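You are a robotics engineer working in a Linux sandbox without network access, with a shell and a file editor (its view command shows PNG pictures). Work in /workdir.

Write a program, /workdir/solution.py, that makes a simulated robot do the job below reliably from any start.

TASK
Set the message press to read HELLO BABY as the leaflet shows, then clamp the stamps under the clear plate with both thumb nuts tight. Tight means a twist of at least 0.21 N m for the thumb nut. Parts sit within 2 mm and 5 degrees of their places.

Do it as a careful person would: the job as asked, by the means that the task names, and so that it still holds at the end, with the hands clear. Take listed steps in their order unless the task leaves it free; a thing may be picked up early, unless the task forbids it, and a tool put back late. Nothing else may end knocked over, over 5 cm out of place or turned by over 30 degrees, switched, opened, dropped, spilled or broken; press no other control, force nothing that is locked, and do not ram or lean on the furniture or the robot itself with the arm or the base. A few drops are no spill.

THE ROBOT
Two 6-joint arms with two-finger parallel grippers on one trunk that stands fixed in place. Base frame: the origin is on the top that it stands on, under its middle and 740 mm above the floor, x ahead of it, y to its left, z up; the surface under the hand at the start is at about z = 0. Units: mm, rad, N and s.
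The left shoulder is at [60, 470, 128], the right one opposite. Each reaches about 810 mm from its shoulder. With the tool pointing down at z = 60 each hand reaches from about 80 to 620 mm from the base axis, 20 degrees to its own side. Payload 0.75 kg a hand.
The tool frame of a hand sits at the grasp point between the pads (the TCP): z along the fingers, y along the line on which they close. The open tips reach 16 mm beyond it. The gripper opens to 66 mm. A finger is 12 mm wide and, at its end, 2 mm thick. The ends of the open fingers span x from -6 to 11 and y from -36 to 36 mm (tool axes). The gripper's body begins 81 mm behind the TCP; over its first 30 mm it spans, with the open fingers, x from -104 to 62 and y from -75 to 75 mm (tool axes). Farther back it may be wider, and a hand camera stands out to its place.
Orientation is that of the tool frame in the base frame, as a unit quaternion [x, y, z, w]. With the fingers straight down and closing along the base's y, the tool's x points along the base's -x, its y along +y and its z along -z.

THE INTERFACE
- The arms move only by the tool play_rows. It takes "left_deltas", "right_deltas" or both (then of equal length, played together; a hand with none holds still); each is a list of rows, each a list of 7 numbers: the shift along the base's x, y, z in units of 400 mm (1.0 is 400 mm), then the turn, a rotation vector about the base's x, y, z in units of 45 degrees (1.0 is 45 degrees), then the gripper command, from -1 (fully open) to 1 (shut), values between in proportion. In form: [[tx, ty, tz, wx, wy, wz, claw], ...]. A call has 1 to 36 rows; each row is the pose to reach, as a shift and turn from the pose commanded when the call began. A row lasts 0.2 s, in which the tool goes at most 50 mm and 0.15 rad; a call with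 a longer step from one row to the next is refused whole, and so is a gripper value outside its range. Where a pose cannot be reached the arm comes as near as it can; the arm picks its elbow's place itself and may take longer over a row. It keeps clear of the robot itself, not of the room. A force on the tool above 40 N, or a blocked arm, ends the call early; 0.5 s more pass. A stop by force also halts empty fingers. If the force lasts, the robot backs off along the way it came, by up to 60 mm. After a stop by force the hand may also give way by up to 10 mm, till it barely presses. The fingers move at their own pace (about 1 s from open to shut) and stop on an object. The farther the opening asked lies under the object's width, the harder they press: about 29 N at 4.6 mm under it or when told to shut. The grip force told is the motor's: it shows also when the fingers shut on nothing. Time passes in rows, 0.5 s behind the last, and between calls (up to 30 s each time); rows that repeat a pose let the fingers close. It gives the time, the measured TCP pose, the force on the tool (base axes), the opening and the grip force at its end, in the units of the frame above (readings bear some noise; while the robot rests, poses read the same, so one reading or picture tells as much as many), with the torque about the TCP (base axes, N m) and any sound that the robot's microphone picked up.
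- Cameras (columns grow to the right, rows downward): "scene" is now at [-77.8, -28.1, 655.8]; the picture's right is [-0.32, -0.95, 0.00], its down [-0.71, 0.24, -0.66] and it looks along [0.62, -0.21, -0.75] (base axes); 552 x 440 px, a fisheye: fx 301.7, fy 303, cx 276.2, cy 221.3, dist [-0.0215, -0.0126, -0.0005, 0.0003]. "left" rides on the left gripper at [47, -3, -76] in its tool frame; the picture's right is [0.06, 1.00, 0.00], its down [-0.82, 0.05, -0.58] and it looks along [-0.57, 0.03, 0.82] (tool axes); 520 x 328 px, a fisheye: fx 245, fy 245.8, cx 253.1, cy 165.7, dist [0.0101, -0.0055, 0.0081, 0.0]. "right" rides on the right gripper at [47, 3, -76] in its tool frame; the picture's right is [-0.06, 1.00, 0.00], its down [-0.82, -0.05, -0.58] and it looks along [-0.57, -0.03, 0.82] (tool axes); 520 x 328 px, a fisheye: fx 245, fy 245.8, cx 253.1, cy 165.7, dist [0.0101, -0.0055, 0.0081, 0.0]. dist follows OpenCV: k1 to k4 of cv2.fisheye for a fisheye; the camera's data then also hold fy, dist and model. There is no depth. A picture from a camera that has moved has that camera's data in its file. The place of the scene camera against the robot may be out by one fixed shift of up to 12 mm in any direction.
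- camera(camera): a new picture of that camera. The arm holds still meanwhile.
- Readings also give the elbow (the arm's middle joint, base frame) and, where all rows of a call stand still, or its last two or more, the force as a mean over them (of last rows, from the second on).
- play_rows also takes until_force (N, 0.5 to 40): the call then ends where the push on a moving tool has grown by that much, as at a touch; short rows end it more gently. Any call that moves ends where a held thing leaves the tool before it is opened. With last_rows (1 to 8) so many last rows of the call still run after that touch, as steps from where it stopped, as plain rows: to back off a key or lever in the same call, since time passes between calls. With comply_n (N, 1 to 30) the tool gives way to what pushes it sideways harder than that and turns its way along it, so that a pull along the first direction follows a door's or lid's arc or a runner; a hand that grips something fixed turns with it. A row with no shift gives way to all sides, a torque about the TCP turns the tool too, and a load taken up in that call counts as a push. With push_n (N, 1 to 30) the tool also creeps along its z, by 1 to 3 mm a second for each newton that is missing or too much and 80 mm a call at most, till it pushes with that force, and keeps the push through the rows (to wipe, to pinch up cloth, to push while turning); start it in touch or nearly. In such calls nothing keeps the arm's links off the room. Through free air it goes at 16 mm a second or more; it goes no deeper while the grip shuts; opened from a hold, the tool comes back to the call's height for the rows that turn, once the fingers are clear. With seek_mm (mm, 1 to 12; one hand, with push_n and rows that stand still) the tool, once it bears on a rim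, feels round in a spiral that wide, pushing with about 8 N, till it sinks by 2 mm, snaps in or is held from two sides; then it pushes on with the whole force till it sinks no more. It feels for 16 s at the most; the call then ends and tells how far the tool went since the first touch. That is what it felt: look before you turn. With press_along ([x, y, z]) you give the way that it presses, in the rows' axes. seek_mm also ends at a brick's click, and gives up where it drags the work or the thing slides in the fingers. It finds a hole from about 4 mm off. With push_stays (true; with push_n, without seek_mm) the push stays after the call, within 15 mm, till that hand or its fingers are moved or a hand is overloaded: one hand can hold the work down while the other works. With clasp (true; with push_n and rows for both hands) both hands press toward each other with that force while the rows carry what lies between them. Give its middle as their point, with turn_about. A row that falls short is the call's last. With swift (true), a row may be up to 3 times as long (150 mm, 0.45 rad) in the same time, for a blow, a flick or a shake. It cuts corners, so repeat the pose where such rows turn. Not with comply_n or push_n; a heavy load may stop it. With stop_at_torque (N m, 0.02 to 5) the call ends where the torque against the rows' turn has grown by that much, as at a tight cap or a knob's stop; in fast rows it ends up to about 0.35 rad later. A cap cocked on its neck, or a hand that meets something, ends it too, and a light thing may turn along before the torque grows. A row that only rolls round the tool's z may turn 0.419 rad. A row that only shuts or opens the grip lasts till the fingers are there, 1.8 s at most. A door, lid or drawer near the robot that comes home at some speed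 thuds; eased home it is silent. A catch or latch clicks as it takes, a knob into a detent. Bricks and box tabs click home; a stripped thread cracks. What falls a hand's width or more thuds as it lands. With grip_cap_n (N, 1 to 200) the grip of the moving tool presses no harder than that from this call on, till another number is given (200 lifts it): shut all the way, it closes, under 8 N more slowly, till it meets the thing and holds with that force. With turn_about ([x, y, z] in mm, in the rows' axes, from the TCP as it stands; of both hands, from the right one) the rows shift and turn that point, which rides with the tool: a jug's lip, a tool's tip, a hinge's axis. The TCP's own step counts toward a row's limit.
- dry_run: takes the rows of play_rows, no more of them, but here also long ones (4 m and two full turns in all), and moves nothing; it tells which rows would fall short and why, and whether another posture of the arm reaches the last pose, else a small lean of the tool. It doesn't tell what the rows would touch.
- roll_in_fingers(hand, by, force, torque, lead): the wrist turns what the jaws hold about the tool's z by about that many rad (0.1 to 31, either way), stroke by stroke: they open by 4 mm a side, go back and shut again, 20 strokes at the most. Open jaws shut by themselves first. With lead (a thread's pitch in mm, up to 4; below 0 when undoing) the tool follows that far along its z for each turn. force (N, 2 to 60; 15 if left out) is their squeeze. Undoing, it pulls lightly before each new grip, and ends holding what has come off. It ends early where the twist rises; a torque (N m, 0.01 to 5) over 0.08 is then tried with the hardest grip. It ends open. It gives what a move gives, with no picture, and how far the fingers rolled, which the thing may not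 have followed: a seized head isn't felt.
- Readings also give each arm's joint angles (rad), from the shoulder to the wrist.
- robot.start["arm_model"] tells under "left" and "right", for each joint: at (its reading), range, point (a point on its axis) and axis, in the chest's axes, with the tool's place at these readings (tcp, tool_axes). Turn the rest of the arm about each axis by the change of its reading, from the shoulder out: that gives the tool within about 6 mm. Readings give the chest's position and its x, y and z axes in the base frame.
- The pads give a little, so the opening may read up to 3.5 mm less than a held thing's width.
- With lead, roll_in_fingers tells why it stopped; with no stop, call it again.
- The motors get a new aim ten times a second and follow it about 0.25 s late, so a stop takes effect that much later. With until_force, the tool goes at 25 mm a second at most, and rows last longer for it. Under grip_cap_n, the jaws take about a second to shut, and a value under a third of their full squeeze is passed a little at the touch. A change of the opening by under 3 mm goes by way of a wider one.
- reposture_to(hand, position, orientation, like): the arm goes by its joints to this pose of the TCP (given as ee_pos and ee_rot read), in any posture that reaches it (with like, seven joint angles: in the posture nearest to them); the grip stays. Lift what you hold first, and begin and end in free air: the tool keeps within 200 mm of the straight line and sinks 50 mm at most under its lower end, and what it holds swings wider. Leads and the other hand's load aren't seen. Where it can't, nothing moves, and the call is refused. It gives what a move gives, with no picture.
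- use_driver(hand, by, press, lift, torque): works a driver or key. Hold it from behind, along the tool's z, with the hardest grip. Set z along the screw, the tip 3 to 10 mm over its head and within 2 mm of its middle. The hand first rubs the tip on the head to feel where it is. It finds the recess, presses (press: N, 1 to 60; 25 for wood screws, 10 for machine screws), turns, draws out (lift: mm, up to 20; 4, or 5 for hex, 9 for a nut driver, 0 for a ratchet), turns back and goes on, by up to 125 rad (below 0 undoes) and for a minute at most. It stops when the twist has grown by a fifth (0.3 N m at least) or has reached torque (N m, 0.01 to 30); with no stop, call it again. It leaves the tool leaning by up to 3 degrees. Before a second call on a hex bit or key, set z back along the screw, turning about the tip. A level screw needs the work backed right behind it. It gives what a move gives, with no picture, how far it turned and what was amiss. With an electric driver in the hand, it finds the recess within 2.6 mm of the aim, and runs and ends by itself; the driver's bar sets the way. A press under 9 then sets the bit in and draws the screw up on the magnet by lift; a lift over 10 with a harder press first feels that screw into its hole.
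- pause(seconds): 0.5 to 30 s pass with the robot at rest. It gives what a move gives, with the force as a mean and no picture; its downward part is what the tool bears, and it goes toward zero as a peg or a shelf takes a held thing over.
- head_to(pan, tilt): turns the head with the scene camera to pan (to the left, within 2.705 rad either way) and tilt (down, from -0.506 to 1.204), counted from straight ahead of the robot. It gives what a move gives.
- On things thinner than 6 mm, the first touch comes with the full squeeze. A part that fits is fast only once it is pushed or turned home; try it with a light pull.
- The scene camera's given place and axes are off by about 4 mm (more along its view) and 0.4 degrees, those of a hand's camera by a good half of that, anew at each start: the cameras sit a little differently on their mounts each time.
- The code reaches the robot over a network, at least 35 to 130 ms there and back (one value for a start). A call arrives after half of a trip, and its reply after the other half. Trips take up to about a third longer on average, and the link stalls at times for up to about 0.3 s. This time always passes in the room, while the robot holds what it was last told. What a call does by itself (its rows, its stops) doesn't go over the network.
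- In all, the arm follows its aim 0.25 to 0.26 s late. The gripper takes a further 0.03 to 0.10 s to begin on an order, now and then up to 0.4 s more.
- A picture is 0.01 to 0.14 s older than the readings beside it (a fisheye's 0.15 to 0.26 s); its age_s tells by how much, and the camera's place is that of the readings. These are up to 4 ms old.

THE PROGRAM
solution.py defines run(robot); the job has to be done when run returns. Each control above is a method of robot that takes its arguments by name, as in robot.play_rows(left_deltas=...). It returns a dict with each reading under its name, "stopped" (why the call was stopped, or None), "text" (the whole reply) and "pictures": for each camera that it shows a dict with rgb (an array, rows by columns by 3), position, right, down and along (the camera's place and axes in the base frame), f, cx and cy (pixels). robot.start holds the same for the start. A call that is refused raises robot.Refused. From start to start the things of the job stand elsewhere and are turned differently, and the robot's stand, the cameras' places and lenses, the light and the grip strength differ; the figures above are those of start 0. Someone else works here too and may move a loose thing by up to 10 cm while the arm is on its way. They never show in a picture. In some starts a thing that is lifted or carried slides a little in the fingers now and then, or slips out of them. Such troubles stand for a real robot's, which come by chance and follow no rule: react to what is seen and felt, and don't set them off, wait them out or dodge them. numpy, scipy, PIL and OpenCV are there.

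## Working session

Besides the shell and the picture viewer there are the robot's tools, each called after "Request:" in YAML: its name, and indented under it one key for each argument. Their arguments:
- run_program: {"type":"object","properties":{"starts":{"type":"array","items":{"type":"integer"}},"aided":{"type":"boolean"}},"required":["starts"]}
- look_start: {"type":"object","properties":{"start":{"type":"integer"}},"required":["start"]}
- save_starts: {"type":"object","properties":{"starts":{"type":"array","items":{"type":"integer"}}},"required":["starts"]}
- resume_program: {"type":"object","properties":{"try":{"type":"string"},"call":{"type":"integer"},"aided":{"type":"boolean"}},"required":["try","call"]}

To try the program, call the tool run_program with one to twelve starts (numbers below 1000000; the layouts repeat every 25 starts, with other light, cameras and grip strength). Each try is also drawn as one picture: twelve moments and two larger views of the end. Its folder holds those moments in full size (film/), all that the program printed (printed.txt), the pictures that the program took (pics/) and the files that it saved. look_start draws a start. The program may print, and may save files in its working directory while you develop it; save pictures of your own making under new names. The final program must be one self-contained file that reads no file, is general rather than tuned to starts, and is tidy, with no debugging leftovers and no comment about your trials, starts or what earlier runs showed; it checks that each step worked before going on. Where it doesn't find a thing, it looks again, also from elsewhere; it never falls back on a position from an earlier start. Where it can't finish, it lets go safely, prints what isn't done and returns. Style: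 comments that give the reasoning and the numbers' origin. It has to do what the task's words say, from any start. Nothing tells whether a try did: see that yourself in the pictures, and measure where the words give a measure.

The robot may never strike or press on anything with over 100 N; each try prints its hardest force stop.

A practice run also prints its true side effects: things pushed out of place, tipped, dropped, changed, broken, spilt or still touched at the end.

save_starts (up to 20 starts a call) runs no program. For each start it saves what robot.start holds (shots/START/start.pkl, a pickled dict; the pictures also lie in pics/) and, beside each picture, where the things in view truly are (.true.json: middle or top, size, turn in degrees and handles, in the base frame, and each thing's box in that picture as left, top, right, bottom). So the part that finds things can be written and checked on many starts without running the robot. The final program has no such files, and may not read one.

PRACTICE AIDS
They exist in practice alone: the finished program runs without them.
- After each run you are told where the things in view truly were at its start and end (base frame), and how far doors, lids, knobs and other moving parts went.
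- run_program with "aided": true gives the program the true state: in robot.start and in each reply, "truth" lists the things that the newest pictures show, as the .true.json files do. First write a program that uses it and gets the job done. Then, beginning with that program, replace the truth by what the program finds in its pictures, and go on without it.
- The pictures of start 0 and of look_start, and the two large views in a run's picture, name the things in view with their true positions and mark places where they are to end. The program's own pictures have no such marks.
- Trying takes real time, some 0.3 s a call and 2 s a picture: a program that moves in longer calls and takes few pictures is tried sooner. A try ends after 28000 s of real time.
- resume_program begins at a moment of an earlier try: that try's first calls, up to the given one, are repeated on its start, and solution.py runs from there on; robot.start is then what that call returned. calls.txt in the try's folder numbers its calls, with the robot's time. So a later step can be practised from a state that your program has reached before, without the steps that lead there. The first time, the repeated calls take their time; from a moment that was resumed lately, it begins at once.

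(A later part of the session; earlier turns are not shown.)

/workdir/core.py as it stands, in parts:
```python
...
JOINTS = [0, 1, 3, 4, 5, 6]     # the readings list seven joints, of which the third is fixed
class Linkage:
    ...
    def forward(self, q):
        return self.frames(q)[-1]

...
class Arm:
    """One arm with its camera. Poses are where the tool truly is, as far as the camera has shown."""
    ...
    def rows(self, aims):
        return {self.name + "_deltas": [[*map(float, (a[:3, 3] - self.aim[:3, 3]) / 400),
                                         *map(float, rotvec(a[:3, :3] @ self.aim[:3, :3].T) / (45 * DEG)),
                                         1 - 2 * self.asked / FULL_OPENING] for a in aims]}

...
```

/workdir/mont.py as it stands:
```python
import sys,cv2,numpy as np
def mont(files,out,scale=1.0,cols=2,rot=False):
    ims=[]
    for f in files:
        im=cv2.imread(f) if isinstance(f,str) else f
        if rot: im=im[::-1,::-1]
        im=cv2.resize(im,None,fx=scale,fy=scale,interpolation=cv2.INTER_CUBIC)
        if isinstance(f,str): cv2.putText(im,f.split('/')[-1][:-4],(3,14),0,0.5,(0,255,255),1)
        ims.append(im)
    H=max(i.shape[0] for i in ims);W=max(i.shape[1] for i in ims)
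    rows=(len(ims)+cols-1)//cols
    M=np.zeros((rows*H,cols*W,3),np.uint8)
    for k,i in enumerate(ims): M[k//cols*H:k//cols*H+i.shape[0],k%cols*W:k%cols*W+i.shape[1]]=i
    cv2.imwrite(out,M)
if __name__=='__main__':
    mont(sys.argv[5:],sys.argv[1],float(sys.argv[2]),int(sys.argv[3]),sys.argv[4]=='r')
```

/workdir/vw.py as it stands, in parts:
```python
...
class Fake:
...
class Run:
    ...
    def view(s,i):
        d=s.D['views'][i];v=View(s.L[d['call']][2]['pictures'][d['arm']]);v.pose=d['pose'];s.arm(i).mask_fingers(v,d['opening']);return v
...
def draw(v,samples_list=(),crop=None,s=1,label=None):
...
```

Request:
run_program:
  starts: [13,3]
  aided: true

```text
start 13: the program crashed; ended at 1226 s after 869 calls; force stops 0; side effects: none; picture: runs/013_start13/film.png
truly, at the start (base frame, mm): letter b stamp middle [183.0, 320.0, 11.0], turned -104.0 degrees; letter o stamp middle [146.0, 4.0, 11.0], turned -68.0 degrees; letter y stamp middle [397.0, 30.0, 11.0], turned 67.0 degrees; letter l stamp middle [93.0, 130.0, 11.0], turned -147.0 degrees; letter a stamp middle [175.0, 226.0, 11.0], turned -68.0 degrees; letter e stamp middle [386.0, -369.0, 11.0], turned -138.0 degrees; letter l stamp middle [276.0, -401.0, 11.0], turned 1.0 degrees; letter h stamp middle [401.0, -319.0, 11.0], turned 115.0 degrees; letter b stamp middle [430.0, -83.0, 11.0], turned 68.0 degrees; clamp plate middle [480.0, 176.0, 18.0], turned 16.0 degrees; thumb nut middle [144.0, -72.0, 8.0], turned 8.0 degrees; thumb nut middle [435.0, -256.0, 8.0], turned -141.0 degrees; letter f stamp middle [258.0, 157.0, 15.0], turned -90.0 degrees; press frame middle [295.0, -30.0, 28.0], turned -90.0 degrees; letter r stamp middle [312.0, -217.0, 15.0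], turned -90.0 degrees; letter v stamp middle [258.0, -265.0, 15.0], turned -90.0 degrees
truly, at the end (base frame, mm): letter b stamp middle [273.0, -42.0, 22.0], turned -90.0 degrees; letter o stamp middle [317.0, -81.0, 22.0], turned -90.0 degrees; letter y stamp middle [273.0, -68.0, 22.0], turned -90.0 degrees; letter l stamp middle [317.0, -55.0, 22.0], turned -90.0 degrees; letter a stamp middle [273.0, -16.0, 22.0], turned -90.0 degrees; letter e stamp middle [317.0, -4.0, 22.0], turned -90.0 degrees; letter l stamp middle [317.0, -29.0, 22.0], turned -90.0 degrees; letter h stamp middle [317.0, 22.0, 22.0], turned 90.0 degrees; letter b stamp middle [273.0, 9.0, 22.0], turned -90.0 degrees; clamp plate middle [295.0, -29.0, 51.0], turned 90.0 degrees; thumb nut middle [150.0, -79.0, 13.0], turned 57.0 degrees; thumb nut middle [435.0, -256.0, 8.0], turned -141.0 degrees; letter f stamp middle [258.0, 157.0, 15.0], turned -90.0 degrees; letter v stamp middle [258.0, -265.0, 15.0], turned -90.0 degrees; letter r stamp middle [312.0, -217.0, 15.0], turned -90.0 degrees; press frame middle [295.0, -29.0, 28.0], turned -90.0 degrees
the plate does not go into its place
the plate does not go into its place
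the plate does not go into its place
the plate does not go into its place
the plate does not go into its place
the plate does not go into its place
the plate does not go into its place
the plate does not go into its place
the plate does not go into its place
the plate does not go into its place
Traceback (most recent call last):
  File "solution.py", line 1785, in run
    if sum(t.placed for t in job.things)<=9: job.set_part(Plate,None,PLATE_SEAT)
                                             ~~~~~~~~~~~~^^^^^^^^^^^^^^^^^^^^^^^
  File "solution.py", line 1757, in set_part
    arm = self.bring(kind, letter, seat)
  File "solution.py", line 1735, in bring
    raise Unfinished(f"no {kind.__name__.lower()} {letter or ''} was found")
<run_path>.Unfinished: no plate  was found

start 3: the program crashed; ended at 1118 s after 824 calls; force stops 0; side effects: none; picture: runs/013_start3/film.png
truly, at the start (base frame, mm): letter b stamp middle [334.0, 189.0, 11.0], turned 134.0 degrees; letter o stamp middle [86.0, 134.0, 11.0], turned 86.0 degrees; letter y stamp middle [244.0, 166.0, 11.0], turned -4.0 degrees; letter l stamp middle [365.0, 52.0, 11.0], turned -81.0 degrees; letter a stamp middle [61.0, 302.0, 11.0], turned -178.0 degrees; letter e stamp middle [420.0, 71.0, 11.0], turned 131.0 degrees; letter l stamp middle [224.0, -371.0, 11.0], turned -122.0 degrees; letter h stamp middle [424.0, -121.0, 11.0], turned -29.0 degrees; letter b stamp middle [420.0, -216.0, 11.0], turned 134.0 degrees; clamp plate middle [451.0, 362.0, 18.0], turned 121.0 degrees; thumb nut middle [80.0, -174.0, 8.0], turned 144.0 degrees; thumb nut middle [311.0, -299.0, 8.0], turned 5.0 degrees; letter f stamp middle [208.0, 207.0, 15.0], turned -90.0 degrees; press frame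 middle [245.0, 20.0, 28.0], turned -90.0 degrees; letter r stamp middle [262.0, -167.0, 15.0], turned -90.0 degrees; letter v stamp middle [208.0, -215.0, 15.0], turned -90.0 degrees
truly, at the end (base frame, mm): letter b stamp middle [223.0, 59.0, 22.0], turned -90.0 degrees; letter o stamp middle [267.0, -31.0, 22.0], turned 90.0 degrees; letter y stamp middle [223.0, -18.0, 22.0], turned -90.0 degrees; letter l stamp middle [267.0, 20.0, 22.0], turned -91.0 degrees; letter a stamp middle [223.0, 34.0, 22.0], turned -90.0 degrees; letter e stamp middle [267.0, 46.0, 22.0], turned -90.0 degrees; letter l stamp middle [266.0, -5.0, 22.0], turned -90.0 degrees; letter h stamp middle [267.0, 71.0, 22.0], turned -90.0 degrees; letter b stamp middle [223.0, 8.0, 22.0], turned -90.0 degrees; clamp plate middle [245.0, 21.0, 51.0], turned -90.0 degrees; thumb nut middle [80.0, -174.0, 8.0], turned 144.0 degrees; thumb nut middle [311.0, -299.0, 8.0], turned 5.0 degrees; press frame middle [245.0, 20.0, 28.0], turned -90.0 degrees; letter f stamp middle [208.0, 207.0, 15.0], turned -90.0 degrees; letter r stamp middle [262.0, -167.0, 15.0], turned -90.0 degrees; letter v stamp middle [208.0, -215.0, 15.0], turned -90.0 degrees
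the plate does not go into its place
the plate does not go into its place
the plate does not go into its place
the plate does not go into its place
the plate does not go into its place
the plate does not go into its place
the plate does not go into its place
the plate does not go into its place
the plate does not go into its place
Traceback (most recent call last):
  File "solution.py", line 1785, in run
    if sum(t.placed for t in job.things)<=9: job.set_part(Plate,None,PLATE_SEAT)
                                             ~~~~~~~~~~~~^^^^^^^^^^^^^^^^^^^^^^^
  File "solution.py", line 1770, in set_part
    raise Unfinished(f"the {kind.__name__.lower()} {letter or ''} is not in its place")
<run_path>.Unfinished: the plate  is not in its place
```

```bash
cd /workdir; grep -v "calibrate\|upright\|  nut\|  tipped" runs/013_start13/notes.txt | head -150 | cut -c1-170
```

```text
[c4 v-1 t8] stock [('nut', [436.0, -256.0], 0.588), ('nut', [148.0, -72.0], 0.583), ('stamp', [154.0, 4.0], 0.127), ('stamp', [438.0, -84.0], 0.126), ('stamp', [192.0, 32
[c14 v4 t38] errors [  5.01  -1.86   4.12 -20.31  13.17  -8.49   3.08  -3.47 -15.13  -1.53] [ 8.68 -0.72] [ 4.32 10.84  8.1   2.63  2.96  4.22]
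[c25 v9 t65] errors [ -5.13  -6.6    6.27  11.98  -7.74 -14.64   3.57  -3.78 -15.1   -2.35] [ 6.88 -3.46] [4.21 9.47 7.21 2.76 2.73 4.21]
[c27 v10 t69] measure stamp B [-2.21  0.29 -0.36 -0.01  0.02  2.74]
[c29 v11 t72] measure nut [  6.24   0.12   0.84 -10.22  -3.42 -94.71]
[c31 v12 t74] measure stamp H [  0.63   0.21   0.19  -7.1   17.02 414.89]
[c33 v13 t76] measure stamp E [   2.09    0.86    0.36    5.11   -5.74 -838.22]
[c35 v14 t79] measure stamp L [   4.86   -0.47   -1.67   -5.47    7.05 1576.64]
[c37 v15 t81] measure stamp V [ -2.66   1.79   3.74 -17.19   8.95  -2.59]
[c39 v16 t84] measure stamp R [ -2.86   2.06   4.03 -12.07   2.82  -3.67]
[c41 v17 t87] measure nut [  2.29  -1.21  -0.21 -10.16  -9.36 122.91]
[c43 v18 t89] measure stamp O [ -2.55  -1.47  -2.16  -7.19  -9.28 365.08]
[c46 v19 t99] measure stamp L [   -1.01     0.55    -2.48    -2.05    -0.19 -1013.32]
[c48 v20 t102] measure stamp A [ -0.97  -0.54  -0.63 -18.67  -3.01 401.64]
[c50 v21 t105] measure stamp B [  -2.21    0.24   -0.96   -1.56   20.44 -258.39]
[c52 v22 t107] measure stamp F [-4.72 -2.    3.59 -4.39  8.6   1.83]
[c54 v23 t111] measure stamp Y [-2.34  0.86 -0.07 -0.02  0.01  2.75]
[c56 v24 t113]   plate 0.94
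[c56 v24 t113] measure plate [ 0.19  0.95  1.58 -4.56  9.66 23.85]
[c59 v24 t119] stock [('stamp', [-92.0, -100.0], 0.021), ('stamp', [-88.0, 116.0], 0.022)]
[c59 v24 t119] checkpoint 59
[c59 v24 t119] MOVE stamp H [ 408.63 -319.79    0.18] right 1.61 40.7 True [323.55  20.  ]
[c61 v25 t125] measure stamp H [ -0.2   -0.62  -1.4    1.02 -17.69  26.7 ]
[c63 v25 t128] gripped stamp H 24.5 0.21
[c64 v26 t128]   load 0.85 0.85 [ 0.11 -0.49  0.17 -9.21 -0.51 -6.05] 24.5
[c66 v27 t132]   load 0.79 0.79 [ 0.23 -0.5   0.36 -7.99 -7.68  3.26] 24.5
[c66 v27 t132]   press 0.85 159 [  0.38  -0.75   0.03  -8.65 -10.59  -0.53]
[c68 v28 t134]   load 0.69 0.69 [ -0.18   0.77  -0.29  27.03   4.9  -14.76] 24.5
[c68 v28 t134]   press 0.78 147 [ 0.06 -0.85 -0.84 -7.56 -7.31 -4.31]
[c68 v28 t134] insert 0 0.9 [ -0.15   0.93  -0.03  26.45  -0.56 -12.96] -1.52
[c72 v29 t138]   press 0.82 184 [-0.32 -0.63  1.68  3.38 -3.82 -1.38]
[c72 v29 t138] measure stamp H [ 0.1  -0.58  2.94 -4.24 14.08 18.52]
[c72 v29 t138] seated? stamp H [-0.32  0.16 -0.36  8.68  8.96  5.13]
[c72 v29 t138] checkpoint 72
[c72 v29 t138] MOVE stamp E [ 394.09 -369.14    0.07] right 1.05 40.7 True [323.47  -5.57]
[c74 v30 t143] measure stamp E [ 0.52 -1.13  0.45  5.89 14.96 -4.23]
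[c76 v30 t147] gripped stamp E 25.0 -0.09
[c77 v31 t147]   load 0.91 0.91 [-0.04  1.01  0.01 30.53  0.7   3.4 ] 25.0
[c79 v32 t151]   load 0.87 0.87 [  0.44  -0.45  -0.82 -55.27 -15.56   1.35] 25.0
[c79 v32 t151]   press 0.81 195 [ 0.31 -1.04  0.45 -6.4  -9.92 -3.79]
[c81 v33 t152]   load 0.7 0.75 [ 0.04  1.12  0.02 66.65 -4.48 -1.52] 25.0
[c81 v33 t152]   press 0.79 197 [ 0.41 -0.95  0.12 -2.78 -4.86 -3.21]
[c81 v33 t152] insert 0 0.9 [ 0.41  1.18 -0.61 58.2  -6.49 -0.9 ] -1.87
[c85 v34 t157]   press 0.83 254 [-0.45  0.18  1.2   2.39 -5.71 -2.49]
[c85 v34 t157] measure stamp E [ -1.63   0.19   2.83 -47.12  11.2    0.55]
[c85 v34 t157] seated? stamp E [-0.07 -0.18  0.59  9.08  7.1  -0.73]
[c85 v34 t157] checkpoint 85
[c85 v34 t157] MOVE stamp L [ 284.86 -402.47    0.08] right 1.16 40.7 True [323.39 -31.14]
[c87 v35 t163] measure stamp L [  0.32   0.26  -0.2  -16.42 -12.65  17.13]
[c89 v35 t166] gripped stamp L 24.7 -1.15
[c90 v36 t166]   load 0.91 0.91 [ 0.2  -0.79  0.44 50.09 -9.35  4.41] 24.7
[c92 v37 t171]   load 0.8 0.8 [ -0.11  -0.03   0.25 -12.76   4.78   4.49] 24.7
[c92 v37 t171]   press 0.8 210 [ 0.26  0.29 -0.17  8.96 -0.8  -2.8 ]
[c94 v38 t172]   load 0.48 0.63 [   0.58   -2.56    3.59 -168.52   -8.27   -1.72] 24.7
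[c94 v38 t172]   press 0.8 213 [ 0.34  0.1  -0.2   4.94  3.99 -3.13]
[c94 v38 t172] insert 0 0.9 [   0.86   -2.57    4.37 -168.17  -12.35   -3.7 ] -0.24
[c96 v39 t174]   load 0.74 0.8 [ -0.42   1.99  -1.52 104.89   7.24   0.86] 24.7
[c96 v39 t174]   press 0.82 208 [ 0.22  0.11  0.49  9.41  0.03 -2.38]
[c98 v40 t176]   load 0.87 0.88 [-0.11  1.27 -1.28 74.63  1.66 -3.29] 24.7
[c98 v40 t176]   press 0.84 215 [ 0.4   0.25 -0.9   2.96  4.31 -2.8 ]
[c98 v40 t176] insert 1 0.9 [ 0.51  1.08  4.46 83.32 -6.95 -3.16] 3.35
[c100 v41 t177]   load 0.87 0.87 [ -0.12  -0.41  -0.33 -16.16   3.8   -1.81] 24.7
[c100 v41 t177]   press 0.81 216 [-0.52  0.78  0.83  4.79  3.15 -2.32]
[c102 v42 t179]   load 0.75 0.66 [ -0.31  -1.97  -2.01 -24.22   3.87  -1.3 ] 24.7
[c102 v42 t179]   press 0.8 215 [ 0.1   0.48 -0.91  3.44  5.06 -4.81]
[c102 v42 t179] insert 2 0.9 [ -0.14  -1.9    1.68 -25.73   1.98  -5.44] 1.02
[c106 v43 t183]   press 0.82 272 [ 0.35  1.38 -0.17  8.36 -3.07 -4.11]
[c106 v43 t183] measure stamp L [ -0.47   1.6    1.43   8.75  -0.14 -11.23]
[c106 v43 t183] seated? stamp L [ -0.3   -1.23  -1.02 -18.55   5.73 -16.54]
[c106 v43 t183] checkpoint 106
[c106 v43 t183] MOVE stamp L [ 98.99 130.55   0.02] left 2.76 40.7 True [323.31 -56.71]
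[c109 v44 t193] measure stamp L [-0.53  0.83 -1.48 20.89  6.94 13.03]
[c111 v44 t196] gripped stamp L 25.1 -0.94
[c112 v45 t196]   load 0.93 0.93 [-0.17 -0.61  0.71 17.45  2.08  1.18] 25.1
[c114 v46 t200]   load 0.88 0.88 [  0.32  -0.16  -1.02 -46.29 -11.3    1.88] 25.1
[c114 v46 t200]   press 0.78 229 [ 0.65 -0.75 -1.37 -3.62  1.5  -0.82]
[c116 v47 t201]   load 0.76 0.76 [  0.25  -0.07   0.97  12.81 -10.06  -7.55] 25.1
[c116 v47 t201]   press 0.8 217 [ 0.33 -1.44  0.91 -6.08 -3.14 -2.91]
[c116 v47 t201] insert 0 0.9 [ -0.27  -1.59   5.19   4.38 -13.02  -1.48] 5.74
[c118 v48 t203]   load 0.89 0.89 [ 0.08 -0.05 -0.53 -8.73 -6.07 -4.69] 25.1
[c118 v48 t203]   press 0.86 219 [ 1.07 -0.66 -0.49 -4.74 -3.64 -5.92]
[c120 v49 t205]   load 0.79 0.78 [-0.03 -0.04  0.48 -2.42  2.   -4.01] 25.1
[c120 v49 t205]   press 0.77 214 [ 0.79 -0.79  0.57 -2.19 -3.16 -2.06]
[c120 v49 t205] insert 1 0.9 [ -2.61  -0.42   5.04  -6.96   0.44 -11.41] 4.63
[c122 v50 t206]   load 0.86 0.87 [ 0.08  0.   -0.46  0.7  -3.06  2.25] 25.1
[c122 v50 t206]   press 0.79 221 [ 1.44 -0.24  0.22 -2.47 -2.72 -2.15]
[c124 v51 t208]   load 0.76 0.76 [-0.17 -0.16  0.73 -3.56  8.59 -3.68] 25.1
[c124 v51 t208]   press 0.78 224 [ 0.31 -0.47 -3.67  0.54  1.71 -1.65]
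[c124 v51 t208] insert 2 0.9 [  0.59  -0.11   4.46 -10.62   1.87  -4.22] -1.26
[c126 v52 t209]   load 0.92 0.92 [ 0.01  0.36 -0.89 12.54 -4.36  7.85] 25.1
[c126 v52 t209]   press 0.83 228 [ 1.24 -1.34  2.13 -8.32 -0.61 -1.2 ]
[c128 v53 t211]   load 0.78 0.77 [ -0.11   1.47   0.55  91.8    6.04 -13.25] 25.1
[c128 v53 t211]   press 0.77 227 [ 0.27 -0.91  0.31 -1.98  2.79  0.23]
[c128 v53 t211] insert 3 0.9 [  0.25   2.03  -0.56  91.72   7.11 -11.5 ] -4.04
[c132 v54 t215]   press 0.81 276 [  1.64  -1.51   5.12 -12.02  -1.54   1.12]
[c132 v54 t215] measure stamp L [  1.23  -1.35   5.66 -65.74  -6.32  14.88]
[c132 v54 t215] seated? stamp L [ 0.08  0.84 -0.81 36.95  5.22  2.41]
[c132 v54 t215] checkpoint 132
[c132 v54 t215] MOVE stamp O [151.45   2.53   0.13] right 1.57 40.7 True [323.23 -82.28]
[c135 v55 t226] measure stamp O [-0.11 -0.26 -2.23  8.97  9.01 26.87]
[c137 v55 t229] gripped stamp O 24.8 0.81
[c138 v56 t229]   load 0.9 0.9 [ -0.25  -1.02  -0.8  -18.59  13.41  -6.64] 24.8
[c140 v57 t233]   load 0.83 0.83 [ 0.19 -0.08 -0.07 -8.46 -4.92  7.87] 24.8
[c140 v57 t233]   press 0.85 219 [ 1.03 -0.58 -0.35 -1.49  2.82 -2.1 ]
[c142 v58 t234]   load 0.74 0.75 [-0.    1.47 -0.73 50.19  2.34 -1.56] 24.8
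[c142 v58 t234]   press 0.79 242 [ 0.99 -0.23 -0.37  1.2  12.81 -2.13]
[c142 v58 t234] insert 0 0.9 [  0.2    1.4    0.57  49.61 -10.04  -5.33] 0.03
[c146 v59 t239]   press 0.86 278 [ 1.57 -0.03  0.38  2.01  2.61 -1.57]
[c146 v59 t239] measure stamp O [ -0.02  -1.33   1.03 -39.21   0.6    9.26]
[c146 v59 t239] seated? stamp O [-0.06  0.18  0.05 12.05 -1.    3.11]
[c146 v59 t239] checkpoint 146
[c146 v59 t239] MOVE stamp B [435.79 -83.71   0.13] right 1.17 40.7 True [279.61   7.35]
[c148 v60 t242] measure stamp B [ -0.62   0.22  -0.54 -18.67  -5.43  31.12]
[c150 v60 t245] gripped stamp B 24.6 0.36
[c151 v61 t245]   load 0.87 0.87 [ 0.08  1.22 -0.39 12.66 -5.22 -2.3 ] 24.6
[c153 v62 t252]   load 0.95 0.95 [ 0.05  0.25  0.11  9.89 -1.21 -3.8 ] 24.6
[c153 v62 t252]   press 0.82 201 [ 0.17  0.38 -0.5   5.75 -7.79 -1.79]
[c155 v63 t254]   load 0.72 0.73 [-0.35 -0.21 -0.34 -1.17 15.31  0.07] 24.6
[c155 v63 t254]   press 0.74 207 [  0.52   0.61  -1.12   4.34 -11.59  -2.7 ]
[c155 v63 t254] insert 0 0.9 [-0.03 -0.05  3.28  3.37 24.23 -4.93] 1.96
[c157 v64 t255]   load 0.93 0.93 [ 0.22  0.14  0.03  3.61 -8.7  -3.01] 24.6
[c157 v64 t255]   press 0.82 200 [ -0.22  -0.23  -0.74   5.28 -10.64  -1.93]
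[c159 v65 t257]   load 0.76 0.76 [-0.07 -0.34 -0.08 -9.93  2.08 -3.42] 24.6
[c159 v65 t257]   press 0.75 204 [  0.43  -0.22  -1.01   2.95 -12.83  -2.14]
[c159 v65 t257] insert 1 0.9 [-0.77  0.48  5.45 -5.21  2.55 -2.36] 4.22
[c161 v66 t258]   load 0.9 0.9 [ 0.04  0.33  0.08  9.79 -1.23  1.1 ] 24.6
[c161 v66 t258]   press 0.82 198 [  0.41  -0.43  -0.81   5.85 -10.81  -3.01]
[c163 v67 t260]   load 0.74 0.74 [-0.24 -0.    0.32 -5.23  9.26 -1.58] 24.6
[c163 v67 t260]   press 0.76 207 [  0.19  -0.09  -0.67   4.54 -11.72  -2.46]
[c163 v67 t260] insert 2 0.9 [ 0.8   0.41  5.3   1.41  7.99 -1.42] 4.16
[c165 v68 t262]   load 0.94 0.94 [ 0.11  0.08 -0.22  6.31 -2.65  1.75] 24.6
[c165 v68 t262]   press 0.82 200 [ -0.38  -0.12  -0.26   4.44 -11.13  -1.75]
[c167 v69 t263]   load 0.77 0.7 [-0.12 -0.2  -0.07 -5.21  4.88 -1.59] 24.6
[c167 v69 t263]   press 0.77 206 [  0.25  -0.21  -0.91   4.22 -10.58  -1.29]
[c167 v69 t263] insert 3 0.9 [-0.31 -0.49  2.97  2.33 -0.08 -1.6 ] 1.47
[c171 v70 t267]   press 0.82 273 [ 1.14 -0.46 -0.31  6.85 -9.28 -1.86]
[c171 v70 t267] measure stamp B [  0.89  -0.79  -0.8  -26.85  14.53  14.88]
[c171 v70 t267] seated? stamp B [ -0.33  -0.92  -0.13 -28.05  13.57  11.92]
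[c171 v70 t267] checkpoint 171
[c171 v70 t267] MOVE stamp A [183.03 225.46   0.13] left 1.53 40.7 True [279.53 -18.22]
[c174 v71 t276] measure stamp A [ -0.06   1.23  -2.03  16.03  -8.06 -18.09]
[c176 v71 t280] gripped stamp A 24.8 -0.39
[c177 v72 t280]   load 0.9 0.9 [-0.04 -0.27  0.97 23.29  5.03 -2.61] 24.8
[c179 v73 t283]   load 0.89 0.89 [ 0.41 -0.26 -1.12  7.44 -2.62 -2.3 ] 24.8
[c179 v73 t283]   press 0.82 193 [ 0.29 -0.16 -0.96  2.39 -7.8   0.14]
[c181 v74 t285]   load 0.78 0.79 [ -0.31  -0.86   1.87 -86.28  -3.34  10.8 ] 24.8
[c181 v74 t285]   press 0.83 198 [  0.19  -0.55   0.09  -1.23 -10.43  -2.13]
[c181 v74 t285] insert 0 0.9 [  0.1   -1.19   2.83 -83.9   -4.43  11.3 ] 1.01
[c185 v75 t289]   press 0.85 267 [-0.32 -0.09  0.08 -2.11 -4.27 -1.26]
[c185 v75 t289] measure stamp A [-0.25  1.58 -0.65 78.33  9.44 -6.17]
```

```bash
cd /workdir && cat > an23.py <<'E'
from vw import *
R=Run(sys.argv[1]);a,b=int(sys.argv[2]),int(sys.argv[3]);st=R.L[0][2];last={}
for i in range(a,b):
    n,k,r=R.L[i]
    if n=='play_rows':
        h=[x for x in k if 'deltas' in x][0][:-7];rows=np.array(k[h+'_deltas']);last[h]=r
        print(i,'t',r['t'],'rows dz',rows[:,2]*400,'pos',r[h+'_ee_pos'],'F',r[h+'_ft_force'],np.array(r[h+'_joint angles'])[[1,3,5]]*1e3)
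    elif n=='camera':
        h=k['camera'];p=r['pictures'][h]
        if h in last:
            A=Arm(Fake(st),h);q=np.array(last[h][h+'_joint angles'])[JOINTS]
            print('   cam',i,'age',p.get('age_s'),r.get('t'),'moved since',np.array(p['position'])-(A.link.forward(q)@A.mount)[:3,3])
E
python an23.py 013_start13 113 133
```

```text
113 t 200.3 rows dz [22.43 59.29 68.51 68.97 69.53 70.21 71.04 72.04 73.19 74.87 61.42 55.61 50.07 47.55 47.55] pos [318.7, -51.7, 59.9] F [5.5, -13.1, 0.0] [ 935.  630. 1548.]
   cam 114 age 0.201 None moved since [-1.94  0.74 -1.3 ]
115 t 201.9 rows dz [-16.94 -22.31 -24.76 -24.76] pos [315.0, -56.2, 47.1] F [-1.4, 4.0, 2.9] [1005.  536. 1600.]
   cam 116 age 0.221 None moved since [-1.56  1.21 -0.83]
117 t 203.5 rows dz [ 9.15 14.69 17.19 17.19] pos [314.5, -55.1, 60.8] F [-6.9, 14.3, -1.7] [1016.  471. 1663.]
   cam 118 age 0.227 None moved since [-1.44  1.17  0.04]
119 t 205.1 rows dz [ -2.82  -8.33 -10.84 -10.84] pos [313.0, -55.2, 46.9] F [5.4, -12.9, 4.7] [1005.  538. 1609.]
   cam 120 age 0.214 None moved since [-2.18  0.75 -0.44]
121 t 206.7 rows dz [ 2.51  8.05 10.56 10.56] pos [314.7, -54.2, 61.4] F [-8.1, 14.4, -0.6] [1007.  485. 1656.]
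   cam 122 age 0.22 None moved since [-1.57  0.99 -0.36]
123 t 208.3 rows dz [-15.94 -21.4  -23.88 -23.88] pos [316.3, -54.1, 41.9] F [0.4, -0.6, 2.8] [1014.  538. 1602.]
   cam 124 age 0.226 None moved since [-1.7   1.14 -0.17]
125 t 209.9 rows dz [15.23 20.77 23.27 23.27] pos [318.1, -54.3, 60.1] F [-7.7, 13.6, -1.0] [1052.  401. 1707.]
   cam 126 age 0.212 None moved since [-1.53  1.11 -0.58]
127 t 211.5 rows dz [-1.53 -7.07 -9.59 -9.59] pos [316.8, -54.2, 41.6] F [7.1, -17.3, 1.7] [1009.  550. 1593.]
   cam 128 age 0.209 None moved since [-1.48  0.72  0.38]
129 t 212.6 rows dz [-1.4 -1.4] pos [316.7, -54.1, 41.7] F [-4.1, 5.6, -2.8] [1009.  552. 1592.]
130 t 213.8 rows dz [0. 0.] pos [316.8, -54.2, 42.0] F [-4.4, 8.2, -2.5] [1009.  550. 1592.]
131 t 215.4 rows dz [21.84 33.64 39.   41.43 41.43] pos [314.1, -49.0, 75.6] F [2.9, -4.9, -2.7] [ 977.  497. 1681.]
   cam 132 age 0.2 None moved since [-2.4   0.54 -0.3 ]
```

```bash
cd /workdir && grep -n "MOVE plate" runs/013_start13/notes.txt | head -3; grep -v "calibrate\|upright\|  nut\|  tipped" runs/013_start13/notes.txt | awk '/MOVE plate/{f=1} f' | head -36 | cut -c1-150;  grep -v "calibrate\|upright\|  nut\|  tipped" runs/013_start3/notes.txt | awk '/MOVE plate/{f=1} f' | head -24 | cut -c1-150
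```

```text
226:[c215 v87 t330] MOVE plate [487.04 173.95   0.82] left 0.09 42.4 True [301.44 -31.07]
287:[c268 v110 t388] MOVE plate [141.38  20.3    1.53] left 0.17 42.4 True [301.44 -31.07]
346:[c320 v132 t454] MOVE plate [139.7   18.07   0.14] right 0.61 42.4 True [301.44 -31.07]
[c215 v87 t330] MOVE plate [487.04 173.95   0.82] left 0.09 42.4 True [301.44 -31.07]
[c217 v88 t339]   plate 0.87
[c217 v88 t339] measure plate [ 1.   -0.11 -0.73  3.66  3.36  1.67]
[c219 v88 t342] gripped plate 26.9 -0.4
[c220 v89 t342]   load 0.57 0.57 [  0.6    0.14  -0.85  10.15 -19.42   4.75] 26.9
[c222 v90 t346]   load 0.46 0.41 [  0.11   0.07  -0.72   1.75 -20.52  -1.72] 26.9
[c222 v90 t346]   press 0.9 259 [-0.41 -1.27  0.93 -5.41 -4.19  2.68]
[c224 v91 t347]   load 0.62 0.5 [  0.11  -0.92  -0.51 -42.07 -15.49   2.33] 26.9
[c224 v91 t347]   press 0.87 231 [ 0.39 -0.95  0.09 -3.65 -1.9   3.26]
[c224 v91 t347] insert 0 12.0 [  0.58  -0.49   8.59 -45.87 -17.52   2.16] -3.75
[c226 v92 t349]   load 0.67 0.56 [ -0.06  -0.67   0.5  -22.52  14.35   1.68] 26.9
[c226 v92 t349]   press 0.85 230 [ 0.22 -0.53 -0.22 -1.49  0.25  2.03]
[c226 v92 t349] insert 0 7.0 [  0.28  -0.42   4.92 -28.7   13.05   3.51] -3.73
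[c228 v93 t351]   load 0.55 0.53 [  0.05  -0.48   0.1  -15.6    1.5    1.69] 26.9
[c228 v93 t351]   press 0.86 226 [ 0.2  -0.32  0.16 -2.15 -0.15  3.35]
[c228 v93 t351] insert 0 0.5 [  0.42  -0.73   3.68 -14.8    5.03   7.22] 2.3
[c230 v94 t352]   load 0.45 0.48 [ -0.19  -0.1   -0.96  -7.15 -15.99  -2.21] 26.9
[c230 v94 t352]   press 0.88 257 [ 0.17 -1.11  2.66 -5.05 -8.12 -0.69]
[c232 v95 t354]   load 0.49 0.51 [-0.15  0.16  0.07  4.31  9.62 -3.77] 26.9
[c232 v95 t354]   press 0.86 249 [ 0.03 -0.75 -0.52 -1.9  -3.99  2.72]
[c232 v95 t354] insert 1 12.0 [-0.62  1.27 19.69  8.33 11.06 -4.49] 4.43
[c234 v96 t356]   load 0.56 0.55 [0.39 0.16 0.91 8.78 0.31 5.39] 26.9
[c234 v96 t356]   press 0.88 264 [ 0.54 -0.92  0.62 -5.28 -3.48  2.5 ]
[c236 v97 t357]   load 0.53 0.44 [  0.1   -0.5    1.01 -15.91  13.29   2.89] 26.9
[c236 v97 t357]   press 0.88 242 [ 0.18 -1.12  0.05 -2.47 -1.94  2.77]
[c236 v97 t357] insert 2 12.0 [ 1.63  2.23 18.46 -5.17 20.03 -1.5 ] 4.9
[c238 v98 t359]   load 0.46 0.47 [-0.07 -0.07  0.38  0.41  6.72 -0.57] 26.9
[c238 v98 t359]   press 0.87 252 [ 1.39 -0.96  1.41 -4.89 -4.63  4.23]
[c240 v99 t360]   load 0.51 0.48 [ 0.01  0.02 -0.09 -1.83 -2.71 -0.18] 26.9
[c240 v99 t360]   press 0.85 234 [-0.05 -1.34 -0.3  -3.04 -3.39  0.56]
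[c240 v99 t360] insert 3 12.0 [-0.16 -1.16 12.39  0.4  -3.63 -0.51] -1.23
[c242 v100 t362]   load 0.61 0.47 [  0.03  -0.32  -1.28  -9.82 -22.65   1.17] 26.9
[c242 v100 t362]   press 0.85 231 [ 0.13 -1.   -0.97 -0.97 -2.01  2.26]
[c242 v100 t362] insert 3 7.0 [ -0.06  -0.99   8.96  -9.38 -20.74   0.33] 0.87
[c244 v101 t364]   load 0.47 0.47 [-0.27  0.23  0.51  5.71 18.62 -2.13] 26.9
[c244 v101 t364]   press 0.85 257 [ 1.3  -0.43  0.38 -3.96 -4.93  3.79]
[c221 v82 t406] MOVE plate [454.15 352.95   1.08] left 0.11 42.4 True [245.73  12.9 ]
[c223 v83 t413]   plate 0.88
[c223 v83 t413] measure plate [-0.05  0.62  0.33  1.03  4.51  0.54]
[c225 v83 t416] gripped plate 27.0 -1.2
[c226 v84 t416]   load 0.56 0.56 [-0.33  0.26 -0.41  7.18 34.65 -8.26] 27.0
[c228 v85 t421]   load 0.49 0.49 [ -0.11   0.25   2.09   8.43 -17.58   0.7 ] 27.0
[c228 v85 t421]   press 0.88 296 [-0.21  0.52 -0.11 -0.23 -0.19  1.26]
[c230 v86 t422]   load 0.56 0.55 [ 0.16  0.74 -1.61 33.97 12.98  3.4 ] 27.0
[c230 v86 t422]   press 0.87 246 [ 0.49  0.57 -0.38  0.34 -1.17  0.43]
[c230 v86 t422] insert 0 12.0 [-1.13  0.19  9.71 33.89 12.1   1.55] -0.94
[c232 v87 t424]   load 0.59 0.55 [ 0.16  0.5  -1.86 17.88 21.13  3.1 ] 27.0
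[c232 v87 t424]   press 0.87 245 [ 0.02 -0.05 -0.04 -1.29  0.49  1.26]
[c232 v87 t424] insert 0 7.0 [-0.9   0.83  3.71 22.35 23.16  0.38] -1.36
[c234 v88 t426]   load 0.51 0.53 [-0.02  0.41 -0.12 12.84  3.82  2.86] 27.0
[c234 v88 t426]   press 0.87 248 [ 0.37  0.19 -0.4  -0.41  2.59  0.12]
[c234 v88 t426] insert 0 0.5 [-0.76  0.9   3.18 13.68 -2.54  3.45] 2.53
[c236 v89 t428]   load 0.48 0.48 [-0.09 -0.41  0.77 -9.68 -7.94 -2.33] 27.0
[c236 v89 t428]   press 0.89 281 [ 0.32  0.44  1.14  2.04 -0.04  1.31]
[c238 v90 t430]   load 0.52 0.51 [-0.16  0.43  0.62 11.74 -3.36  1.43] 27.1
[c238 v90 t430]   press 0.87 263 [-0.39  0.02 -0.02  2.17 -0.79 -1.73]
[c238 v90 t430] insert 1 12.0 [-1.23 -2.27 18.31  4.28 -1.76  0.02] 4.54
[c240 v91 t431]   load 0.54 0.55 [ -0.01  -0.36   1.02 -12.12 -12.54  -1.37] 27.1
[c240 v91 t431]   press 0.88 288 [ 0.83  0.88  0.2   3.38 -0.44 -0.63]
[c242 v92 t433]   load 0.55 0.55 [ 0.37  0.56 -0.65 21.43 -7.51  6.92] 27.2
```

```bash
cd /workdir && cat > an24.py <<'E'
from vw import *
R=Run('013_start13');ims=[]
for i in (88,89,90,93):
    v=R.view(i);ims.append(draw(v,s=1.7,label=str(i)))
mont(ims,'v/a.png',1,2)
E
python an24.py
```

```text
(no output)
```

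View /workdir/v/a.png

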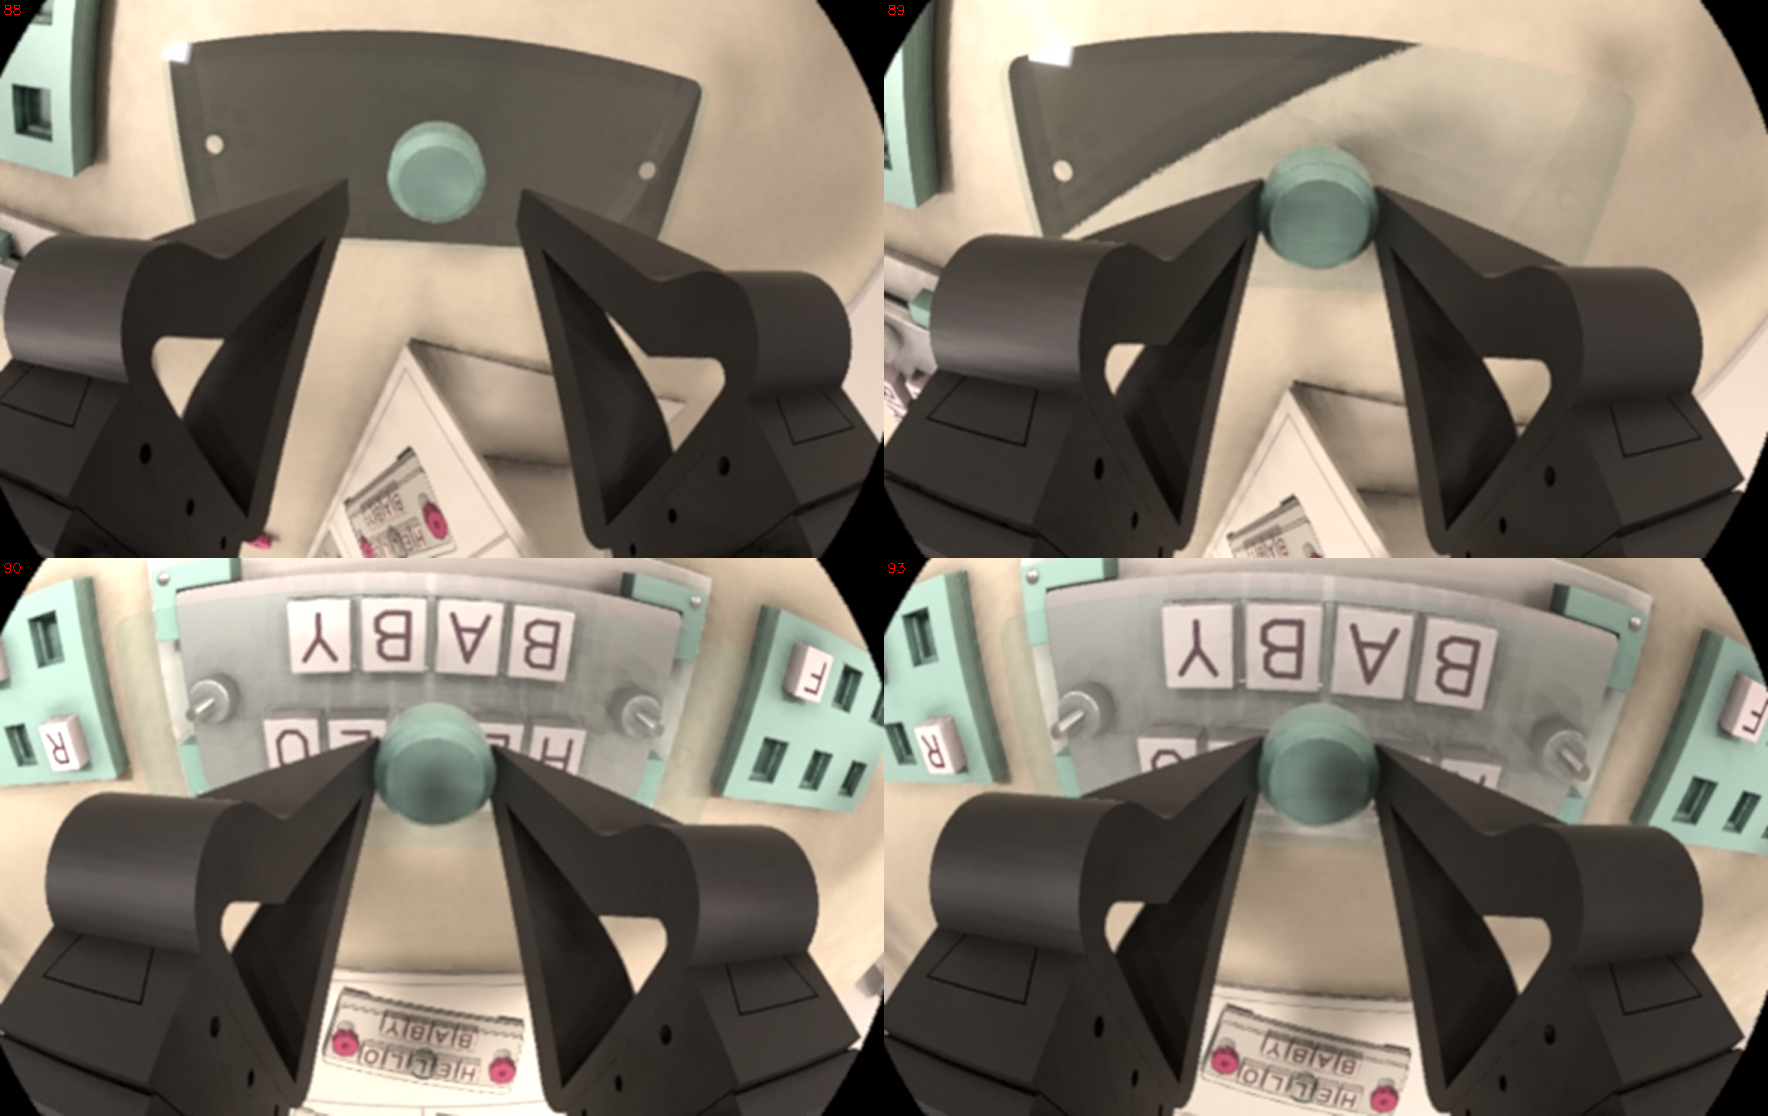

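```bash
cd /workdir && grep -h "  plate" runs/013_start13/notes.txt | tr '\n' ' '; echo; grep -h "  plate" runs/013_start3/notes.txt | tr '\n' ' '; echo; grep -v "calibrate\|upright\|  nut\|  tipped\|  load\|  press\|insert" runs/013_start13/notes.txt | awk '/MOVE plate/{f=1} f' | cut -c1-150 | head -120 | tail -95
```

```text
[c56 v24 t113]   plate 0.94 [c217 v88 t339]   plate 0.87 [c270 v111 t396]   plate 0.8 [c323 v133 t469]   plate 0.8 [c375 v155 t533]   plate 0.82 [c426 v177 t582]   plate 0.87 [c428 v178 t584]   plate 0.89 [c474 v197 t633]   plate 0.82 [c519 v216 t684]   plate 0.84 [c521 v217 t685]   plate 0.82 [c566 v236 t747]   plate 0.85 [c568 v237 t749]   plate 0.81 [c615 v257 t805]   plate 0.78 [c660 v276 t865]   plate 0.8 [c662 v277 t866]   plate 0.78 [c719 v302 t922]   plate 0.87 [c721 v303 t923]   plate 0.85 [c736 v309 t939]   plate 0.52 
[c56 v24 t124]   plate 0.93 [c223 v83 t413]   plate 0.88 [c276 v106 t475]   plate 0.81 [c278 v107 t476]   plate 0.79 [c301 v117 t504]   plate 0.58 [c303 v118 t508]   plate 0.62 [c348 v137 t564]   plate 0.88 [c350 v138 t565]   plate 0.88 [c401 v160 t622]   plate 0.85 [c403 v161 t624]   plate 0.86 [c455 v183 t692]   plate 0.86 [c508 v206 t749]   plate 0.86 [c563 v230 t822]   plate 0.87 [c565 v231 t824]   plate 0.86 [c620 v255 t886]   plate 0.77 [c669 v278 t938]   plate 0.6 [c672 v279 t948]   plate 0.6 [c718 v298 t1002]   plate 0.87 [c720 v299 t1004]   plate 0.87 [c777 v324 t1069]   plate 0.77 [c779 v325 t1070]   plate 0.79 [c824 v346 t1117]   plate 0.43 
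[c375 v155 t533] measure plate [ 1.81 -0.31 -1.01  8.2  14.32 13.87]
[c377 v155 t536] gripped plate 27.2 -1.25
[c417 v175 t569] TROUBLE the plate does not go into its place
[c421 v176 t575]   down 1 3.27
[c424 v176 t579] checkpoint 424
[c424 v176 t579] MOVE plate [140.59  20.43   5.23] right 0.85 42.4 True [301.44 -31.07]
[c426 v177 t582]   plate 0.87
[c426 v177 t582] measure plate [  0.33   1.94  -5.04  -2.67   9.54 -10.54]
[c428 v178 t584]   plate 0.89
[c428 v178 t584] measure plate [-0.26 -0.21 -0.87  0.61  2.89 -0.78]
[c430 v178 t587] gripped plate 27.0 -1.44
[c464 v195 t616] TROUBLE the plate does not go into its place
[c468 v196 t621]   down 1 0.56
[c469 v196 t622]   down 4 2.98
[c472 v196 t626] checkpoint 472
[c472 v196 t626] MOVE plate [142.67  19.64  -1.02] right 0.86 42.4 True [301.44 -31.07]
[c474 v197 t633]   plate 0.82
[c474 v197 t633] measure plate [-1.74 -1.04  1.12 -7.62 -7.99 -3.6 ]
[c476 v197 t636] gripped plate 26.6 -1.17
[c510 v214 t666] TROUBLE the plate does not go into its place
[c514 v215 t672]   down 1 4.9
[c517 v215 t676] checkpoint 517
[c517 v215 t676] MOVE plate [140.62  20.27   5.37] right 0.95 42.4 True [301.44 -31.07]
[c519 v216 t684]   plate 0.84
[c519 v216 t684] measure plate [  4.24  -1.57  -5.19   3.56  11.4  -26.48]
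[c521 v217 t685]   plate 0.82
[c521 v217 t685] measure plate [ 0.85  0.25 -1.04  4.3   4.43  2.95]
[c523 v217 t688] gripped plate 26.8 0.28
[c557 v234 t723] TROUBLE the plate does not go into its place
[c561 v235 t734]   down 1 6.21
[c564 v235 t738] checkpoint 564
[c564 v235 t738] MOVE plate [140.51  19.3    4.73] right 1.1 42.4 True [301.44 -31.07]
[c566 v236 t747]   plate 0.85
[c566 v236 t747] measure plate [ -3.4    0.8   -5.    -5.9  -12.38 -23.6 ]
[c568 v237 t749]   plate 0.81
[c568 v237 t749] measure plate [-0.3   0.26 -1.05 -0.75  0.1  -1.25]
[c570 v237 t752] gripped plate 26.7 -2.02
[c606 v255 t787] TROUBLE the plate does not go into its place
[c610 v256 t796]   down 1 3.1
[c613 v256 t800] checkpoint 613
[c613 v256 t800] MOVE plate [139.96  20.22   1.93] right 1.1 42.4 True [301.44 -31.07]
[c615 v257 t805]   plate 0.78
[c615 v257 t805] measure plate [ -0.14  -0.78  -2.43  -8.73   4.51 -20.31]
[c617 v257 t808] gripped plate 26.8 0.17
[c651 v274 t842] TROUBLE the plate does not go into its place
[c655 v275 t852]   down 1 7.15
[c658 v275 t857] checkpoint 658
[c658 v275 t857] MOVE plate [138.26  19.91   5.69] right 1.12 42.4 True [301.44 -31.07]
[c660 v276 t865]   plate 0.8
[c660 v276 t865] measure plate [ 3.09  0.26 -6.07  1.42 -6.85 -3.34]
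[c662 v277 t866]   plate 0.78
[c662 v277 t866] measure plate [-0.17  0.44 -0.86  0.85  3.76  3.53]
[c664 v277 t869] gripped plate 27.0 -0.75
[c710 v300 t908] TROUBLE the plate does not go into its place
[c714 v301 t914]   down 1 5.54
[c717 v301 t918] checkpoint 717
[c717 v301 t918] MOVE plate [140.75  19.54   5.08] right 1.16 42.4 True [301.44 -31.07]
[c719 v302 t922]   plate 0.87
[c719 v302 t922] measure plate [-0.49  0.88 -6.52 -1.35 10.92 -5.8 ]
[c721 v303 t923]   plate 0.85
[c721 v303 t923] measure plate [ 0.34 -0.18 -1.85  0.43  3.59 -0.73]
[c723 v303 t926] gripped plate 26.9 -1.12
[c736 v309 t939]   plate 0.52
[c736 v309 t939] measure plate None
[c736 v309 t939] checkpoint 736
[c738 v310 t941] stock [('stamp', [-92.0, -100.0], 0.021), ('stamp', [-88.0, 116.0], 0.022), ('stamp', [252.0, -34.0], 0.088), ('stamp', [252.0, -2.0]
[c740 v311 t946] measure stamp None
[c740 v311 t946] measure nut None
[c742 v312 t948] measure stamp None
[c742 v312 t948] measure nut None
[c744 v313 t951] measure stamp None
[c744 v313 t951] measure nut None
[c746 v314 t956] measure stamp None
[c746 v314 t956] measure nut None
[c748 v315 t958] measure stamp None
[c748 v315 t958] measure nut None
[c750 v316 t963] measure stamp None
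[c750 v316 t963] measure nut None
[c752 v317 t965] measure stamp None
[c752 v317 t965] measure nut None
[c755 v318 t974] measure stamp None
[c755 v318 t974] measure nut None
[c757 v319 t976] measure stamp None
[c757 v319 t976] measure nut None
[c759 v320 t983] measure stamp [    3.94   -18.79     8.45 -1565.32    35.54    -3.74]
[c761 v321 t987] measure stamp None
[c761 v321 t987] measure nut None
[c764 v321 t995] stock [('stamp', [-92.0, -100.0], 0.021), ('stamp', [-88.0, 116.0], 0.022), ('stamp', [304.0, 4.0], 0.029), ('stamp', [356.0, 28.0], 
[c766 v321 t999] stock [('stamp', [-92.0, -100.0], 0.021), ('stamp', [-88.0, 116.0], 0.022), ('stamp', [304.0, 4.0], 0.029), ('stamp', [356.0, 28.0], 
[c768 v321 t1004] stock [('stamp', [-92.0, -100.0], 0.021), ('stamp', [-88.0, 116.0], 0.022), ('stamp', [304.0, 4.0], 0.029), ('stamp', [356.0, 28.0],
[c770 v322 t1011] stock [('stamp', [-92.0, -100.0], 0.021), ('stamp', [-88.0, 116.0], 0.022), ('stamp', [304.0, 4.0], 0.029), ('stamp', [356.0, 28.0],
[c773 v323 t1023] measure stamp None
[c773 v323 t1023] measure nut None
[c775 v324 t1026] stock [('stamp', [-92.0, -100.0], 0.021), ('stamp', [-88.0, 116.0], 0.022), ('stamp', [304.0, 4.0], 0.029), ('stamp', [356.0, 28.0],
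[c777 v325 t1035] stock [('stamp', [-92.0, -100.0], 0.021), ('stamp', [-88.0, 116.0], 0.022), ('stamp', [304.0, 4.0], 0.029), ('stamp', [356.0, 28.0],
```

```bash
cd /workdir && python - <<'E'
from vw import *
R=Run('013_start13');last=None
for i,(n,k,r) in enumerate(R.L):
    for t in r.get('truth',[]):
        if 'nut' in t['name'] and t['centre'][0]<200:
            s=(t['centre'],t['tilt'])
            if s!=last: print(i,s);last=s
        if 'plate' in t['name'] and i in (270,323,375,426,474,519,566,615,660,719): print('  plate',i,t['centre'],t['yaw'],t['tilt'])
E
```

```text
0 ([144.0, -72.0, 8.0], 0)
  plate 270 [134.0, 20.0, 18.0] 59.0 0
  plate 323 [133.0, 18.0, 18.0] 59.0 0
  plate 375 [132.0, 25.0, 18.0] 61.0 0
  plate 426 [134.0, 21.0, 18.0] 59.0 0
468 ([145.0, -72.0, 8.0], 0)
  plate 474 [138.0, 22.0, 18.0] 60.0 0
  plate 519 [132.0, 24.0, 18.0] 59.0 0
  plate 566 [136.0, 18.0, 18.0] 59.0 0
  plate 615 [133.0, 23.0, 18.0] 59.0 0
  plate 660 [131.0, 22.0, 18.0] 60.0 0
714 ([146.0, -73.0, 8.0], 4)
715 ([146.0, -73.0, 8.0], 0)
716 ([150.0, -79.0, 13.0], 90)
  plate 719 [135.0, 20.0, 18.0] 60.0 0
```

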